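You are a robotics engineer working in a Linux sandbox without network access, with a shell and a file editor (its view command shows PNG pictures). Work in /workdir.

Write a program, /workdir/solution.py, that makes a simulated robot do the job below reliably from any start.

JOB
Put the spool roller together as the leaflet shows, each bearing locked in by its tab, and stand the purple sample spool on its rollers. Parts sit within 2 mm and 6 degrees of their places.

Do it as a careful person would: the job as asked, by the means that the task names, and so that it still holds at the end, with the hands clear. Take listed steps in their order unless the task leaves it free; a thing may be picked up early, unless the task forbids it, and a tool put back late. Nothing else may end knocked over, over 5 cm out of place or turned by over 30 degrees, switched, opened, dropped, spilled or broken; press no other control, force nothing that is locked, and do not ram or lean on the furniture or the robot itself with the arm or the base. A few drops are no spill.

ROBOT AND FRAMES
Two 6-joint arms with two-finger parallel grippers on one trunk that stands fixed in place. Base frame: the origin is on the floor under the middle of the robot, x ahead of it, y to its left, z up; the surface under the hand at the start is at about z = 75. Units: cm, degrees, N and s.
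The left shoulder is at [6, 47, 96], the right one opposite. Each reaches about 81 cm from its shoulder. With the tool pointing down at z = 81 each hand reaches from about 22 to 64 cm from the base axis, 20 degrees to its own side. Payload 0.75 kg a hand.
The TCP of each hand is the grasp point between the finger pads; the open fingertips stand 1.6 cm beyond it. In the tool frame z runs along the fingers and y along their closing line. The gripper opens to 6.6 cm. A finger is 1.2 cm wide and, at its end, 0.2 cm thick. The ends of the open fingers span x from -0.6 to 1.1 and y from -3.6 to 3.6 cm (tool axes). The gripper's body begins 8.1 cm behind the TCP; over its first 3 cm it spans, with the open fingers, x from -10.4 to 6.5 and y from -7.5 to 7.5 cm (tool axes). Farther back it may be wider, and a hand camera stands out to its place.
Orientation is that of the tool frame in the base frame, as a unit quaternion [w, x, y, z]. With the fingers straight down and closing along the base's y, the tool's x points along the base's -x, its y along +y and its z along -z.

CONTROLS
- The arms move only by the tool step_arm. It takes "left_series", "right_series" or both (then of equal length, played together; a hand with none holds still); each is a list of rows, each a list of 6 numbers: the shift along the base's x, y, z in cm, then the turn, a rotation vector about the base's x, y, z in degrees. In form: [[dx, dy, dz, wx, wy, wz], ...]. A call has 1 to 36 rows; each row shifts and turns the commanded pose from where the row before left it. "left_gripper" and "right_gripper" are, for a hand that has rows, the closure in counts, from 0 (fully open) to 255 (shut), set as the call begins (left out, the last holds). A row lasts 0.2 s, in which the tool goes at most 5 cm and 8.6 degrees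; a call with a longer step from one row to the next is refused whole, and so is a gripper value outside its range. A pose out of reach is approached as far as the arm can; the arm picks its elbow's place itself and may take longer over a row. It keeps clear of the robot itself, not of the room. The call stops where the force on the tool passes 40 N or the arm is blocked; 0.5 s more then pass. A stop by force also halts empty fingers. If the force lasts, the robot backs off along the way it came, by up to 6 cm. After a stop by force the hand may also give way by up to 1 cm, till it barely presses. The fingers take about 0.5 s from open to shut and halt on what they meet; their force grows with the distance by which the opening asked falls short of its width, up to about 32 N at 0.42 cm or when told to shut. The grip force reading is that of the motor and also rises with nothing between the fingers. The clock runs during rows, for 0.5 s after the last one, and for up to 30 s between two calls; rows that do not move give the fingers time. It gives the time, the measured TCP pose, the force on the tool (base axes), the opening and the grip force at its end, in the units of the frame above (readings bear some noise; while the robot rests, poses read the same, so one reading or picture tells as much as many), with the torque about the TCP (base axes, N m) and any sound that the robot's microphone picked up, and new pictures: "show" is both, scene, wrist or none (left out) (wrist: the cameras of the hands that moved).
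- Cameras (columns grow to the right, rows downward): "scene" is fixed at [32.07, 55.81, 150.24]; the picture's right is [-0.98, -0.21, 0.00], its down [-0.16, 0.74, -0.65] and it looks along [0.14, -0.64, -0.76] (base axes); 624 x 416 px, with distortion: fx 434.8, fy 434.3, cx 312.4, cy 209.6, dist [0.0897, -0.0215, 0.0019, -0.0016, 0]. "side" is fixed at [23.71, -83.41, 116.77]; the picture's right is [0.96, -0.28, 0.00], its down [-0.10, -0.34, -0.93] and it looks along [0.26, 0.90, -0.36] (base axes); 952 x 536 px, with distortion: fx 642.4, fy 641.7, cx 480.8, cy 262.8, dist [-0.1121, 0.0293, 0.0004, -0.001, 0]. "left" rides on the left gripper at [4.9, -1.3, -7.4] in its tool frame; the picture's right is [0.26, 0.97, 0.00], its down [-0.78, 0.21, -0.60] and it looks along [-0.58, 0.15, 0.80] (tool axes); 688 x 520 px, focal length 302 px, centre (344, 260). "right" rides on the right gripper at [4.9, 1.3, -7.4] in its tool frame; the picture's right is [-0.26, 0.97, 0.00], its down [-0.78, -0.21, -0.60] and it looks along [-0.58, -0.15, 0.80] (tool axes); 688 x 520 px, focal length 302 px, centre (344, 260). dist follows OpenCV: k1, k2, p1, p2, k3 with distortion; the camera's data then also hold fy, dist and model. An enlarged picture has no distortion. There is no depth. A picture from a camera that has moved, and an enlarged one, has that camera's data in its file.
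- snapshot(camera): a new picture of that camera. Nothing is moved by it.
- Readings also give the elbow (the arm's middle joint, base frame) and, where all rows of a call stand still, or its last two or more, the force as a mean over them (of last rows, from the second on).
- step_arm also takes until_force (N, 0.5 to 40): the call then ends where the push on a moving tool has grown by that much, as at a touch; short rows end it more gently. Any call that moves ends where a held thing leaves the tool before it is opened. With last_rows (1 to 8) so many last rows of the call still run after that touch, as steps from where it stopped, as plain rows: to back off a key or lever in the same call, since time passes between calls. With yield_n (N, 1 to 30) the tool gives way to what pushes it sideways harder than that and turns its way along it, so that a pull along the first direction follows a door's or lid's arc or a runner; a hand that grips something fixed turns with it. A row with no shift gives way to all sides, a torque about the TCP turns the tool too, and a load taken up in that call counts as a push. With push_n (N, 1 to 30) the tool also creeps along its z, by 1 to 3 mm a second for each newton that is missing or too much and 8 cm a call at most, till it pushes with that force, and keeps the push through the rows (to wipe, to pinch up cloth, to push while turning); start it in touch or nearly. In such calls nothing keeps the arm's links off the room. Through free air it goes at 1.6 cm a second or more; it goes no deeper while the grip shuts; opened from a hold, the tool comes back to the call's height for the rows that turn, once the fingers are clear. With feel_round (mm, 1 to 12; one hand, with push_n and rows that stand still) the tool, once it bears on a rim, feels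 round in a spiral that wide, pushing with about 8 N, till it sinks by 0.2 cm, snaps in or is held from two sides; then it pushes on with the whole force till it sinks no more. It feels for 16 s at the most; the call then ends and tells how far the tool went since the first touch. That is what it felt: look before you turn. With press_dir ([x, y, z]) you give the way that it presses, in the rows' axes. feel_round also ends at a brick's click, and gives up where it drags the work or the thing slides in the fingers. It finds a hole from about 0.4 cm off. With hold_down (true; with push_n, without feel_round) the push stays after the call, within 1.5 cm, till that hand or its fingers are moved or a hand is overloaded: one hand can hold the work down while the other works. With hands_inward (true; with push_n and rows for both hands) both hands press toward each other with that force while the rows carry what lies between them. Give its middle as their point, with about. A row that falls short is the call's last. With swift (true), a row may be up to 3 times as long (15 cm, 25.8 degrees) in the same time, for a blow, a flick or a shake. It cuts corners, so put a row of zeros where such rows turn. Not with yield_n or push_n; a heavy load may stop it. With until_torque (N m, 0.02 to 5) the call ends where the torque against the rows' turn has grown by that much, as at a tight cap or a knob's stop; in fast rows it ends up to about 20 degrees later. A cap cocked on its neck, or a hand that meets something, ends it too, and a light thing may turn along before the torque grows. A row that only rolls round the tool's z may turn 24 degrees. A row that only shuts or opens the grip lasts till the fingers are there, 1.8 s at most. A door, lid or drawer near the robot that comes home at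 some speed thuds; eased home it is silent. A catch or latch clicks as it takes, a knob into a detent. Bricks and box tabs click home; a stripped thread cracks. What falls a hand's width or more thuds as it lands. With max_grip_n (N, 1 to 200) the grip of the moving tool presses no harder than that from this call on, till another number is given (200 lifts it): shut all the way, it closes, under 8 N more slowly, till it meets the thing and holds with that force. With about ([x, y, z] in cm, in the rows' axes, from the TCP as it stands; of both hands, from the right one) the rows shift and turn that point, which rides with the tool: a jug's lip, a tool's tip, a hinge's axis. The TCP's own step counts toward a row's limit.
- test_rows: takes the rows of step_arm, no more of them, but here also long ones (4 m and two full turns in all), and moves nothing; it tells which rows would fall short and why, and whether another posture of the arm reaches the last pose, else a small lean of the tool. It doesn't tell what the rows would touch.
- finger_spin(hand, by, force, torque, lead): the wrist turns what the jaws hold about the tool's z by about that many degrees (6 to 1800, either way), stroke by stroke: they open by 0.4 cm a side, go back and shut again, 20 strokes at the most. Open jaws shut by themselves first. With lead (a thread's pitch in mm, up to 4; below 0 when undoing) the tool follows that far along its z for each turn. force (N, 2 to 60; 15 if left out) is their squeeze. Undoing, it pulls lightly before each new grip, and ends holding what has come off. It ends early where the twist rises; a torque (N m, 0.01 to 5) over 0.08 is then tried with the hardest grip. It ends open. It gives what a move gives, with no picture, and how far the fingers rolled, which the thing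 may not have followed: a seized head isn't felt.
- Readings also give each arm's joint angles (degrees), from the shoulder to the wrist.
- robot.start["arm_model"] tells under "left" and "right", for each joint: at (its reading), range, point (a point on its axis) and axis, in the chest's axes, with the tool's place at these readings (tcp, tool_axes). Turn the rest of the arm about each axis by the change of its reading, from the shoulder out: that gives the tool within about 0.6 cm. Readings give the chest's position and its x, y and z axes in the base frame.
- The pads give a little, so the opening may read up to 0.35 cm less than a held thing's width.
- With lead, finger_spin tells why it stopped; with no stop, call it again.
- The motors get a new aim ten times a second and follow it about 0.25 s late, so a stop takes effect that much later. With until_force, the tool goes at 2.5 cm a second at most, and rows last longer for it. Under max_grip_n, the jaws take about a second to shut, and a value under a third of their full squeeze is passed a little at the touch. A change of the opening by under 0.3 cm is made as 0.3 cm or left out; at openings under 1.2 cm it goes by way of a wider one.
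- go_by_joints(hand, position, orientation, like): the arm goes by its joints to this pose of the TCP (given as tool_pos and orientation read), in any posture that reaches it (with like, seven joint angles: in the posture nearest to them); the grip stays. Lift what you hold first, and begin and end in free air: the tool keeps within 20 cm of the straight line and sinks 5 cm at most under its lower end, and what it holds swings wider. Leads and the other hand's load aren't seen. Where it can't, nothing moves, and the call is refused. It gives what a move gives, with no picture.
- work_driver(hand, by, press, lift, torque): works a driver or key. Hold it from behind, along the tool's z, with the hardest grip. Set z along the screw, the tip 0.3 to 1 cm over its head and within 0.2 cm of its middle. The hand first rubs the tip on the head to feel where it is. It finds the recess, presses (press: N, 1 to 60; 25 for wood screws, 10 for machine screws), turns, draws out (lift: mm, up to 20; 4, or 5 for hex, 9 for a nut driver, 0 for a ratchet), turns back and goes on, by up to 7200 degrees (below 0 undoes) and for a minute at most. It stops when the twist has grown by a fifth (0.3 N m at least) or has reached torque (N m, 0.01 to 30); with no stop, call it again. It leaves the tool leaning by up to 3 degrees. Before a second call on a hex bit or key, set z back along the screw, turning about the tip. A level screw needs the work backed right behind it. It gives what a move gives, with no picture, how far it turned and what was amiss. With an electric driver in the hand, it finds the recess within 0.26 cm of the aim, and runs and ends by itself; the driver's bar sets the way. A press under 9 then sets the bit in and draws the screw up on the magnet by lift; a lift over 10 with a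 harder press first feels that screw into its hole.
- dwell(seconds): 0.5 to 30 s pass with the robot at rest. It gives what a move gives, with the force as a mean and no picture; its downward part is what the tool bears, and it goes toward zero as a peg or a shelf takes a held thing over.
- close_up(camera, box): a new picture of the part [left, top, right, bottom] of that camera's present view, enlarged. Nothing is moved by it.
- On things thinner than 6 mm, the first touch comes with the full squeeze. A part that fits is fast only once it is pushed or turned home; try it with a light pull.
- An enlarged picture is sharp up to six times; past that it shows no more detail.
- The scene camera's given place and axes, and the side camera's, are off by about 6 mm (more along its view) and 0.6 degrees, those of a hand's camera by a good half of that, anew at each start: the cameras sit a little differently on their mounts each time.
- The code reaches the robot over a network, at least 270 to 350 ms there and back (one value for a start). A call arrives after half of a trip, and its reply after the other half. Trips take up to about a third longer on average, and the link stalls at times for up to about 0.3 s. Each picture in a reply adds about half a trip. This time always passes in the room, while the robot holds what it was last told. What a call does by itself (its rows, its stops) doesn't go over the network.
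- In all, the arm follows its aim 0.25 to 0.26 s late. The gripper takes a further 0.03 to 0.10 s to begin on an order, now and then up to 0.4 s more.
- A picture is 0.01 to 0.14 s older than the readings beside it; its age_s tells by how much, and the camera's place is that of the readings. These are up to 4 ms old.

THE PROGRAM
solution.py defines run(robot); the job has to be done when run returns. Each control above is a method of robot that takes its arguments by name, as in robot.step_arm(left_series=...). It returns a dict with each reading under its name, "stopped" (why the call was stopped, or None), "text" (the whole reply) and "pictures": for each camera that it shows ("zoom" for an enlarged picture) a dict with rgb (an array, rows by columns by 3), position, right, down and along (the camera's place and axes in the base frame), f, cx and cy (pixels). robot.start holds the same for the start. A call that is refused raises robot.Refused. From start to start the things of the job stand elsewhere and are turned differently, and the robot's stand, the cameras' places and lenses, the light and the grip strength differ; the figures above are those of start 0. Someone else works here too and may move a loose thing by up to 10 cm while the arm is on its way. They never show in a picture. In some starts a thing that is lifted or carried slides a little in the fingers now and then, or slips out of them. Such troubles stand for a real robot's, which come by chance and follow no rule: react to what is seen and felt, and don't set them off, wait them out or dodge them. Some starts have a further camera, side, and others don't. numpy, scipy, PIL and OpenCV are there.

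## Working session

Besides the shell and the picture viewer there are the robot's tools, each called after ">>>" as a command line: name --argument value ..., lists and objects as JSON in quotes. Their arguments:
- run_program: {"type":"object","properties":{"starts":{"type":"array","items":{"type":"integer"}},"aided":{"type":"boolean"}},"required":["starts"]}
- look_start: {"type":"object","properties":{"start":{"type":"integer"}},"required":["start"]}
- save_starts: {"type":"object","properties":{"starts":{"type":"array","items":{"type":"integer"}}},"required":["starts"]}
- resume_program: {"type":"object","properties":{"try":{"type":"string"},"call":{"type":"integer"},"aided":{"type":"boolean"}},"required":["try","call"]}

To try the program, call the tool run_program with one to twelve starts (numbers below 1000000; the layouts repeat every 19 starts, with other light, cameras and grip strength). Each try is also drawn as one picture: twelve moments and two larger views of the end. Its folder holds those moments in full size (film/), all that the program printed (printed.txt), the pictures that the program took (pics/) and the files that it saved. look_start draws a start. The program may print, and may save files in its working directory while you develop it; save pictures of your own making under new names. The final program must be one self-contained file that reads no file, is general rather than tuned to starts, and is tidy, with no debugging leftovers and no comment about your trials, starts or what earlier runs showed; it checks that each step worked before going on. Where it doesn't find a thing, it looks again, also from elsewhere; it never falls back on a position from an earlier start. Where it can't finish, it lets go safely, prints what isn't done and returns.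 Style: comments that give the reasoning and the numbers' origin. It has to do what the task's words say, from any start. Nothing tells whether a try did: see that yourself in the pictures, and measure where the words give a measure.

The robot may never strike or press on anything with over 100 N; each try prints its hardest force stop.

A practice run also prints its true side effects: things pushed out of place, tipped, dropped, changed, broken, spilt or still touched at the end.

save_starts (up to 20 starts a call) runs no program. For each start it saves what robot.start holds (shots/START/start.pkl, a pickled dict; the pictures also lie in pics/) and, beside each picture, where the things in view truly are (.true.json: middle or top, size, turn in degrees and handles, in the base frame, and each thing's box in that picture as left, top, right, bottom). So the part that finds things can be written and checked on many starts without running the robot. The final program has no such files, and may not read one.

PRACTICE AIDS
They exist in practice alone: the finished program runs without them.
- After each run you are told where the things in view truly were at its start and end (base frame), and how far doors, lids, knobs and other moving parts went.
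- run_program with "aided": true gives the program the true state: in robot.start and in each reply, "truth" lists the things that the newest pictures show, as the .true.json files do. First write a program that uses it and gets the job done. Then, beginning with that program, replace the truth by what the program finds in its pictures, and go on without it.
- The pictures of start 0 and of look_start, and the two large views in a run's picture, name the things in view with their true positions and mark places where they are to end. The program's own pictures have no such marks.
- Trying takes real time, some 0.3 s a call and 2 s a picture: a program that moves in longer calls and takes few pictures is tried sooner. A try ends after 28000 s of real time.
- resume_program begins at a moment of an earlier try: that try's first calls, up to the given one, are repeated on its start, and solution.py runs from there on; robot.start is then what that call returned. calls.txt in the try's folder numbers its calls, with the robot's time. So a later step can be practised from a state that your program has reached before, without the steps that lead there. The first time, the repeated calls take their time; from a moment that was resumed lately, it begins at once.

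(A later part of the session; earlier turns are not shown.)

```bash
cd /workdir/dev; ls; cat build.sh; wc -l src/*
```

```text
a1.py
a2.py
a3.py
base.py
base_fit.pkl
bearing_fit.pkl
build.sh
cal.pkl
cmp.py
cp.py
dbg.py
dev.py
e.py
e1.py
e10.py
e11.py
e12.py
e13.py
e14.py
e15.py
e16.py
e17.py
e18.py
e19.py
e2.py
e20.py
e21.py
e22.py
e23.py
e24.py
e3.py
e4.py
e5.py
e6.py
e7.py
e8.py
e9.py
ed.py
fn.sh
frame_fit.pkl
full.py
geo.py
guide_fit.pkl
holds.pkl
ld.py
lib.py
lib_before.py
lint.py
m_fing.py
m_frame.py
m_rest.py
mkhold.py
mont.py
off.py
olddev.py
quiet.py
rawof.py
roller_fit.pkl
shape.py
sm.py
spool_fit.pkl
src
src_bak1
src_bak2
src_bak3
src_bak4
src_bak5
src_bak6
src_bak7
src_bak8
t1.py
t10.py
t11.py
t12.py
t13.py
t14.py
t2.py
t20.py
t21.py
t22.py
t23.py
t24.py
t3.py
t4.py
t5.py
t6.py
t7.py
t8.py
t9.py
tab_fit.pkl
thold.py
truth.pkl
tsits.py
tsits2.py
vh.py
x.py
#!/bin/sh
# usage: build.sh [dev tail files]
cd /workdir/dev; cat src/*.py > lib.py; cat lib.py "$@" > ../solution.py
   122 src/10_geo.py
   381 src/20_shapes.py
   266 src/30_arm.py
   259 src/40_vision.py
   109 src/50_kinds.py
    59 src/60_calib.py
   284 src/70_cell.py
   156 src/80_plan.py
   184 src/85_hands.py
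   468 src/90_job.py
  2288 total
```

```bash
cd /workdir/dev; cat src/00* 2>/dev/null; cat src/10_geo*; cat src/20_shapes*
```

```text
"""Put the spool roller together as the leaflet shows, and stand the sample spool on its rollers.

The parts fit with less than a millimetre of play, while the arms' readings are off by several
millimetres and degrees and their joints are soft. So the program
  1. calibrates both arms against the two side frames, as the hand cameras see them,
  2. finds each part by laying the edges of its model on enlarged pictures,
  3. chooses arm and grasp by reach and clearance, and relays a part that no one grasp serves,
  4. measures the part in the fingers and its place just before they meet, and feels the rest,
  5. checks the part in a picture before it goes on, and takes a failed step up again.

Units are cm, degrees and N. A pose is a 4 x 4 matrix, in the robot's axes unless said otherwise;
"base" always means the roller's base plate. A nudge is a shift and a rotation vector: six numbers.
"""
import collections
import contextlib
import copy
import functools
import itertools
import math

import cv2
import numpy as np
from scipy.ndimage import gaussian_filter1d
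from scipy.spatial import ConvexHull

# ------------------------------------------------------------------------------------------- Poses

X, Y, UP = np.eye(3)
RAD = math.pi / 180


def rot(vector):
    """The rotation matrix of a rotation vector."""
    return cv2.Rodrigues(np.asarray(vector, float) * RAD)[0]


def rotvec(R):
    """The rotation vector of a rotation matrix."""
    return cv2.Rodrigues(np.ascontiguousarray(R))[0].ravel() / RAD


def pose(turn=(0, 0, 0), at=(0, 0, 0)):
    """A pose from a rotation (matrix or vector) and a place."""
    T = np.eye(4)
    T[:3, :3] = turn if np.ndim(turn) == 2 else rot(turn)
    T[:3, 3] = at
    return T


def inv(T):
    return pose(T[:3, :3].T, -T[:3, :3].T @ T[:3, 3])


def carry(T, points):
    """Points given in the axes of T, in the outer axes."""
    return np.asarray(points) @ T[:3, :3].T + T[:3, 3]


def nudge(T, step):
    """T shifted by step[:3] and turned in place by step[3:], both along the outer axes."""
    return pose(rot(step[3:]) @ T[:3, :3], T[:3, 3] + step[:3])


def apart(T, T0):
    """The nudge that takes T0 to T."""
    return np.concatenate([T[:3, 3] - T0[:3, 3], rotvec(T[:3, :3] @ T0[:3, :3].T)])


def shifted(T, by):
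    return pose(T[:3, :3], T[:3, 3] + by)


def back_off(T, by):
    """A tool pose drawn back along the fingers."""
    return T @ pose(at=(0, 0, -by))


def about(pivot, turn):
    """The motion that turns about a point."""
    return pose(turn, pivot) @ pose(at=np.negative(pivot))


def level(T, z):
    """T set upright at that height, with its heading kept."""
    return pose((0, 0, math.atan2(T[1, 0], T[0, 0]) / RAD), (*T[:2, 3], z))


def unit(v):
    return v / (np.linalg.norm(v, axis=-1, keepdims=True) + 1e-12)


def norm(v):
    return float(np.linalg.norm(v))


def angle(a, b):
    return math.acos(np.clip(unit(a) @ unit(b), -1, 1)) / RAD


def spread(sigmas, T=None, pivot=None):
    """The covariance of a nudge of T, from deviations along and about the axes of pivot."""
    cov = np.diag(np.square(sigmas, dtype=float))
    if T is None:
        return cov
    pivot = T if pivot is None else pivot
    A = np.kron(np.eye(2), pivot[:3, :3])
    A[:3, 3:] = np.cross(pivot[:3, :3].T, T[:3, 3] - pivot[:3, 3]).T * RAD
    return A @ cov @ A.T


def blurred(info, cov):
    """What is left of an information matrix once an error of covariance cov is added."""
    return info - info @ np.linalg.solve(info + np.linalg.inv(cov), info)


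def fuse(expected, cov, seen, info):
    """Weigh a pose seen against one expected; gives the result and their misfit in deviations."""
    miss = apart(seen, expected)
    step = np.linalg.solve(np.linalg.inv(cov) + info, info @ miss)
    return nudge(expected, step), math.sqrt(max(0.0, miss @ blurred(info, cov) @ miss))


# ------------------------------------------------------------------------------------------ Shapes

# For each axis: the two coordinates across it, and its own.
AXES = {'x': (1, 2, 0), 'y': (2, 0, 1), 'z': (0, 1, 2)}


def lift(axis, flat, height):
    """Points in space from points in the plane across an axis."""
    points = np.zeros((len(flat), 3))
    a, b, c = AXES[axis]
    points[:, a], points[:, b], points[:, c] = flat[:, 0], flat[:, 1], height
    return points


def polygon(centre, radius, corners):
    turn = (np.arange(corners) + 0.5) * 2 * np.pi / corners
    return np.c_[np.cos(turn), np.sin(turn)] * radius + centre


def hull(points):
    """The planes (normal, distance) of the convex body round these points."""
    return np.unique(np.round(ConvexHull(points).equations * [1, 1, 1, -1], 6) + 0.0, axis=0)


def drum(axis, centre, radius, start, end):
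    """The planes of a cylinder, with enough of them to keep within a third of a millimetre."""
    flat = polygon(centre, radius, 48 if radius > 3 else 24)
    return hull(np.vstack([lift(axis, flat, start), lift(axis, flat, end)]))


class Shape:
    """A body of convex pieces, each less an optional convex cut, with points along its edges.

    The one model serves to fit pictures, to tell what hides what, and to keep clear.
    """

    # The normal of a face that has to be in view for the body to be recognised.
    face = None

    def __init__(self, spacing):
        self.spacing = spacing
        self.pieces, self.drums, self.lines = [], [], []

    def line(self, a, b, drawn=False):
        """Add an edge; a drawn one is kept even where the pieces form none."""
        a, b = np.array(a, float), np.array(b, float)
        n = max(1, round(norm(b - a) / self.spacing))
        self.lines.append((a + np.outer((np.arange(n) + 0.5) / n, b - a),
                           np.tile(unit(b - a), (n, 1)), np.full(n, drawn)))

    def circle(self, axis, centre, radius, height, drawn=False):
        rim = polygon(0, 1, max(12, round(2 * np.pi * radius / self.spacing)))
        self.lines.append((lift(axis, rim * radius + centre, height),
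                           lift(axis, rim[:, ::-1] * [-1, 1], 0), np.full(len(rim), drawn)))

    def loft(self, bottom, top, cut=None, edges=True):
        self.pieces.append((hull(np.vstack([bottom, top])), cut))
        for i in range(len(top) if edges else 0):
            self.line(bottom[i - 1], bottom[i])
            self.line(top[i - 1], top[i])
            self.line(bottom[i], top[i])

    def prism(self, axis, corners, start, end, **options):
        corners = np.array(corners, float)
        self.loft(lift(axis, corners, start), lift(axis, corners, end), **options)

    def box(self, x0, x1, y0, y1, z0, z1, **options):
        self.prism('z', [(x0, y0), (x1, y0), (x1, y1), (x0, y1)], z0, z1, **options)

    def cylinder(self, axis, centre, radius, start, end, cut=None, rims=True):
        self.pieces.append((drum(axis, centre, radius, start, end), cut))
        for height in (start, end) if rims else ():
            self.circle(axis, centre, radius, height)
        n = max(2, round(abs(end - start) / self.spacing))
        self.drums.append((axis, np.array(centre, float), radius, start + (np.arange(n) + 0.5) / n * (end - start)))

    def done(self):
        """Keep the points on real edges: a small ring round those is not half full, nor all."""
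        points, tangents, drawn = map(np.concatenate, zip(*self.lines))
        a = unit(np.cross(tangents, np.eye(3)[np.abs(tangents).argmin(1)]))
        ring = polygon(0, 1, 16)
        ring = a[:, None] * ring[:, :1] + np.cross(tangents, a)[:, None] * ring[:, 1:]
        solid = self.distance(points[:, None] + 0.03 * ring) < 1e-6
        count = solid.sum(1)
        keep = drawn | ((count > 0) & (count <= 6)) | ((count >= 10) & (count <= 14))
        first = np.unique(np.round(points / 0.02).astype(int), axis=0, return_index=True)[1]
        keep &= np.isin(np.arange(len(points)), first)
        self.points, self.tangents = points[keep], tangents[keep]
        self.outward = unit((ring * ~solid[..., None]).sum(1)[keep])
        self.skin = np.vstack([self.points] + [lift(axis, polygon(centre, radius, 12), height)
                                               for axis, centre, radius, heights in self.drums
                                               for height in heights[::4]])
        self.low, self.high = self.skin.min(0), self.skin.max(0)
        self.centre = (self.low + self.high) / 2
        self.radius = np.linalg.norm(self.skin - self.centre, axis=1).max()
        return self

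    def distance(self, points):
        """How far points lie outside the body; too little off corners, which errs safe."""
        nearest = np.full(points.shape[:-1], np.inf)
        for planes, cut in self.pieces:
            d = (points @ planes[:, :3].T - planes[:, 3]).max(-1)
            if cut is not None:
                d = np.maximum(d, -(points @ cut[:, :3].T - cut[:, 3]).max(-1))
            nearest = np.minimum(nearest, d)
        return nearest

    def nearest(self, points, far):
        """The least distance of these points, if it is under far."""
        near = points[((points > self.low - far) & (points < self.high + far)).all(1)]
        return min(far, self.distance(near).min()) if len(near) else far

    def edges(self, eye):
        """Points, tangents and outward ways of all edges, with the round sides as seen from eye."""
        found = [(self.points, self.tangents, self.outward)]
        for axis, centre, radius, heights in self.drums:
            x, y = eye[list(AXES[axis][:2])] - centre
            for side in (-1, 1):
                turn = math.atan2(y, x) + side * math.acos(radius / max(radius, math.hypot(x, y)))
                way = np.tile([math.cos(turn), math.sin(turn)], (len(heights), 1))
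                found.append((lift(axis, centre + radius * way, heights),
                              lift(axis, 0 * way, 1), lift(axis, 0.1 * way, 0)))
        return map(np.concatenate, zip(*found))

    def hides(self, eye, points):
        """Which of the sight lines from eye to points pass through the body."""
        rays = (points - eye).astype(np.float32)
        along = np.clip(rays @ (self.centre - eye) / (rays * rays).sum(1), 0, 1)
        near = np.linalg.norm(eye + along[:, None] * rays - self.centre, axis=1) < self.radius + 0.3
        hidden = np.zeros(len(points), bool)

        def span(planes, rays):
            """Where each ray enters and leaves a convex piece, as shares of its length."""
            slope = planes[:, :3].astype(np.float32) @ rays.T + np.float32(1e-12)
            t = (planes[:, 3] - planes[:, :3] @ eye).astype(np.float32)[:, None] / slope
            return np.where(slope < 0, t, 0).max(0), np.where(slope > 0, t, 1).min(0).clip(max=1)

        for planes, cut in self.pieces:
            left = np.flatnonzero(near & ~hidden)
            if not len(left):
                break
            enter, leave = span(planes, rays[left])
            hit = enter < leave
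            if cut is not None and hit.any():
                cut_enter, cut_leave = span(cut, rays[left[hit]])
                hit[hit] = (cut_enter > enter[hit]) | (cut_leave < leave[hit])
            hidden[left[hit]] = True
        return hidden


class Group:
    """Several (shape, pose) as one rigid shape, to be fitted to a picture together."""

    face = None

    def __init__(self, members):
        self.members = members
        skin = np.vstack([carry(T, shape.skin) for shape, T in members])
        self.centre = (skin.min(0) + skin.max(0)) / 2
        self.radius = np.linalg.norm(skin - self.centre, axis=1).max()

    def edges(self, eye):
        found = []
        for shape, T in self.members:
            points, tangents, outward = shape.edges(carry(inv(T), eye))
            found.append((carry(T, points), tangents @ T[:3, :3].T, outward @ T[:3, :3].T))
        return map(np.concatenate, zip(*found))

    def hides(self, eye, points):
        return np.any([shape.hides(carry(inv(T), eye), carry(inv(T), points)) for shape, T in self.members], axis=0)


def clearance(bodies, others, far=1.0):
    """The least gap between two lists of (shape, pose) and to the bench, if it is under far."""
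    for shape, T in bodies:
        middle = carry(T, shape.centre)
        if middle[2] - shape.radius < TABLE + far:
            far = min(far, (shape.skin @ T[2, :3]).min() + T[2, 3] - TABLE)
        for other, U in others:
            if far > 0 and norm(carry(U, other.centre) - middle) < shape.radius + other.radius + far:
                between = inv(U) @ T
                far = other.nearest(carry(between, shape.skin), far)
                far = shape.nearest(carry(inv(between), other.skin), far)
    return far


# ------------------------------------------------------------------- The kit, its trays and the hand
# The bench's height is given. All other sizes were measured on enlarged pictures of the things,
# to about 0.2 mm; the bearing is a standard 608 (22 x 8 x 7 mm).

TABLE, TRAY_FLOOR = 75.0, 75.4
# A frame's bearing seats: this far to either side of its middle, and this high over its foot.
SEAT_X, SEAT_Z = 3.0, 3.4
# On the base: the slots' distance from the middle, the heights of their floor and of its top, the guide's hole.
SLOT_Y, SLOT_FLOOR, BASE_TOP, HOLE_X = 3.65, 0.4, 1.3, -5.64


def frame_shape():
    """Origin under the middle of the plate; x along it, y toward the housings, z up."""
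    s = Shape(0.25)
    t = 0.567
    s.box(-5.2, 5.2, -t, t, 0, 1.4)
    for m in (-1, 1):
        c, seat = m * SEAT_X, (SEAT_Z, m * SEAT_X)
        pocket = drum('y', seat, 1.12, t - 0.72, 3)
        for k, end in ((m, m * 5.2), (-m, 0)):
            # On either side of the stub's slot: the plate, and the post and lip of a rail for the tab.
            s.prism('y', [(1.4, end), (5, end), (5, c + k * 0.587), (4.8, c + k * 0.417), (1.4, c + k * 0.417)],
                    -t, t, cut=pocket)
            s.box(c + k * 1.525, c + k * 1.9, t, 1.189, 2.8, 4.98)
            s.box(c + k * 1.213, c + k * 1.525, 0.93, 1.189, 2.8, 4.98)
            s.line((c + k * 0.934, t, 2.8), (c + k * 0.934, 1.937, 2.8))
        # The plate under that slot, and the cradle before the pocket.
        s.box(c - 0.417, c + 0.417, -t, t, 1.4, 2.98, cut=pocket)
        s.box(c - 1.9, c + 1.9, t, 1.937, 1.9, 2.8, cut=drum('y', seat, 1.11, t - 0.01, 3))
        for radius, y in ((1.12, t), (1.12, t - 0.72), (1.11, 1.937)):
            s.circle('y', seat, radius, y)
    return s.done()


def tab_shape():
    """Origin under the middle of the blade; x along its width, z up to the head, whose edges are rounded."""
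    s = Shape(0.15)
    s.prism('x', [(-0.1, 0), (0.1, 0), (0.15, 0.13), (0.15, 2.4), (-0.15, 2.4), (-0.15, 0.13)], -1.5, 1.5)
    r = 0.1
    low, high = np.array([-1.1, -0.6, 2.4]) + r, np.array([1.1, 0.6, 3.6]) - r
    for axis, (a, b, c) in AXES.items():
        grown = np.eye(3)[c] * r
        s.box(*np.c_[low - grown, high + grown].ravel(), edges=False)
        for centre in itertools.product((low[a], high[a]), (low[b], high[b])):
            s.cylinder(axis, centre, r, low[c], high[c], rims=False)
    return s.done()


def bearing_shape():
    """A bearing about the y axis, with the rims of its red seals."""
    s = Shape(0.15)
    s.face = Y
    s.cylinder('y', (0, 0), 1.1, -0.35, 0.35, cut=drum('y', (0, 0), 0.4, -1, 1))
    for y, radius in itertools.product((-0.35, 0.35), (0.4, 0.6, 0.925)):
        s.circle('y', (0, 0), radius, y, drawn=True)
    return s.done()


def roller_shape():
    """Body, flanges and stubs about the y axis."""
    s = Shape(0.2)
    s.cylinder('y', (0, 0), 0.9, -2.7, 2.7)
    for m in (-1, 1):
        s.cylinder('y', (0, 0), 1.3, m * 2.7, m * 3.0)
        s.cylinder('y', (0, 0), 0.39, m * 3.0, m * 4.15)
    return s.done()


def guide_shape():
    """Origin under the post; the ring's axis lies along x."""
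    s = Shape(0.15)
    s.box(-0.5, 0.5, -0.6, 0.6, 0, 2.9)
    s.cylinder('x', (0, 3.6), 1.0, -0.5, 0.5, cut=drum('x', (0, 3.6), 0.45, -1, 1))
    for x in (-0.5, 0.5):
        s.circle('x', (0, 3.6), 0.45, x)
    return s.done()


def base_shape():
    """Origin under the middle; the slots run along x, and the square hole lies at -x."""
    s = Shape(0.3)
    s.box(-6.6, 6.6, -6.5, 6.5, 0, SLOT_FLOOR, edges=False)
    for m in (-1, 1):
        for y0, y1 in ((0.62, 3.03), (4.27, 6.5)):
            s.box(-6.6, 6.6, m * y0, m * y1, 0, BASE_TOP, edges=False)
        for k in (-1, 1):
            s.box(k * 5.24, k * 6.6, m * 3.03, m * 4.27, 0, BASE_TOP, edges=False)
            s.line((k * 5.24, m * 3.03, BASE_TOP), (k * 5.24, m * 4.27, BASE_TOP))
            s.line((-5.24, m * (SLOT_Y + k * 0.62), BASE_TOP), (5.24, m * (SLOT_Y + k * 0.62), BASE_TOP))
        s.box(m * 6.6, HOLE_X + m * 0.52, -0.62, 0.62, 0, BASE_TOP, edges=False)
        s.line((HOLE_X - 0.52, m * 0.62, BASE_TOP), (HOLE_X + 0.52, m * 0.62, BASE_TOP))
        s.line((HOLE_X + m * 0.52, -0.62, BASE_TOP), (HOLE_X + m * 0.52, 0.62, BASE_TOP))
        # The outer edges end short of the rounded corners.
        for z in (0, BASE_TOP):
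            s.line((m * 6.6, -5.9, z), (m * 6.6, 5.9, z), drawn=True)
            s.line((-6, m * 6.5, z), (6, m * 6.5, z), drawn=True)
    return s.done()


def spool_shape():
    """Flanges and wound filament about the y axis."""
    s = Shape(0.5)
    hub = drum('y', (0, 0), 2.7, -4, 4)
    s.cylinder('y', (0, 0), 5.7, -2.21, 2.21, cut=hub)
    for m in (-1, 1):
        s.cylinder('y', (0, 0), 6.6, m * 2.21, m * 2.5, cut=hub)
        s.circle('y', (0, 0), 2.7, m * 2.5)
    return s.done()


def rails_shape(inner, outer, half_length, height):
    """Two low rails along y, on which a round part lies."""
    s = Shape(0.25)
    for m in (-1, 1):
        s.box(m * inner, m * outer, -half_length, half_length, 0, height)
    return s.done()


def holder_shape(half_x, half_y, wall, height):
    """A low wall round the place of a part on a tray."""
    s = Shape(0.25)
    for m in (-1, 1):
        s.box(-half_x - wall, half_x + wall, m * half_y, m * (half_y + wall), 0, height)
        s.box(m * half_x, m * (half_x + wall), -half_y, half_y, 0, height)
    return s.done()


def tray_shape():
    """Origin in the middle of the tray's floor."""
    s = holder_shape(9.5, 16.0, 0.5, 0.9)
    s.box(-10, 10, -16.5, 16.5, -0.4, 0, edges=False)
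    return s


# Cross-sections of a finger in the tool's axes, from the tip back: z, x from and to, y from and to.
# Its inner face leans, so the tip touches first.
FINGER = [(1.6, -0.145, 0.85, 0, 0.155), (-2.5, -1.65, 1.64, 0.4, 2.0),
          (-3.6, -2.6, 2.6, 0.5, 3.1), (-8.1, -2.7, 2.7, 0.9, 3.6)]


def finger_sections(side, gap=0.0):
    """The corners of those cross-sections, for the finger on one side."""
    return [np.array([(x1, y0, z), (x0, y0, z), (x0, y1, z), (x1, y1, z)]) * [1, side, 1] + [0, side * gap / 2, 0]
            for z, x0, x1, y0, y1 in FINGER]


def finger_shape(side):
    s = Shape(0.2)
    sections = finger_sections(side)
    s.loft(*sections[:2])
    s.spacing = 1.0
    s.loft(np.vstack(sections[1:3]), sections[3], edges=False)
    for i, k in itertools.product(range(4), (2, 3)):
        s.line(sections[k][i], sections[k][i - 1], drawn=True)
        s.line(sections[k][i], sections[k - 1][i], drawn=True)
    return s.done()


def fingertips_shape(gap):
    """The ends of both fingers, whose straight edges show where the camera sits."""
    s = Shape(0.15)
    for side in (-1, 1):
        tip, middle = finger_sections(side, gap)[:2]
        s.loft(tip, middle, edges=False)
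        for i in range(4):
            s.line(tip[i - 1], tip[i], drawn=True)
            s.line(tip[i], tip[i] + 0.7 * (middle[i] - tip[i]), drawn=True)
    return s.done()


def palm_shape():
    """The fingers' rail, the camera, the motor and the wrist: a cross within the body's given spans."""
    s = Shape(0.8)
    s.box(-2.4, 2.4, -7.6, 7.6, -10.4, -7.7)
    s.box(2.4, 6.6, -2.5, 2.5, -9.9, -7.1)
    s.box(-10.8, 3, -2.7, 2.7, -14.4, -9.9)
    s.box(-4, 4, -4, 4, -24, -14.4)
    return s.done()


def block(*bounds):
    s = Shape(2.0)
    s.box(*bounds)
    return s.done()


FINGERS = {side: finger_shape(side) for side in (-1, 1)}
PALM = palm_shape()
FOREARM_BODY = block(-3, 3, -3, 3, 0, 30)
# The beam that carries the arms, grown by the 2 cm that the robot keeps from itself.
TRUNK = block(0, 17.5, -60, 60, 70, 84.5)
# The leaflet and other people's things stand at the back of the bench; x counts from the trays' middles.
CLUTTER = block(20, 24, -60, 60, TABLE, 100)
```

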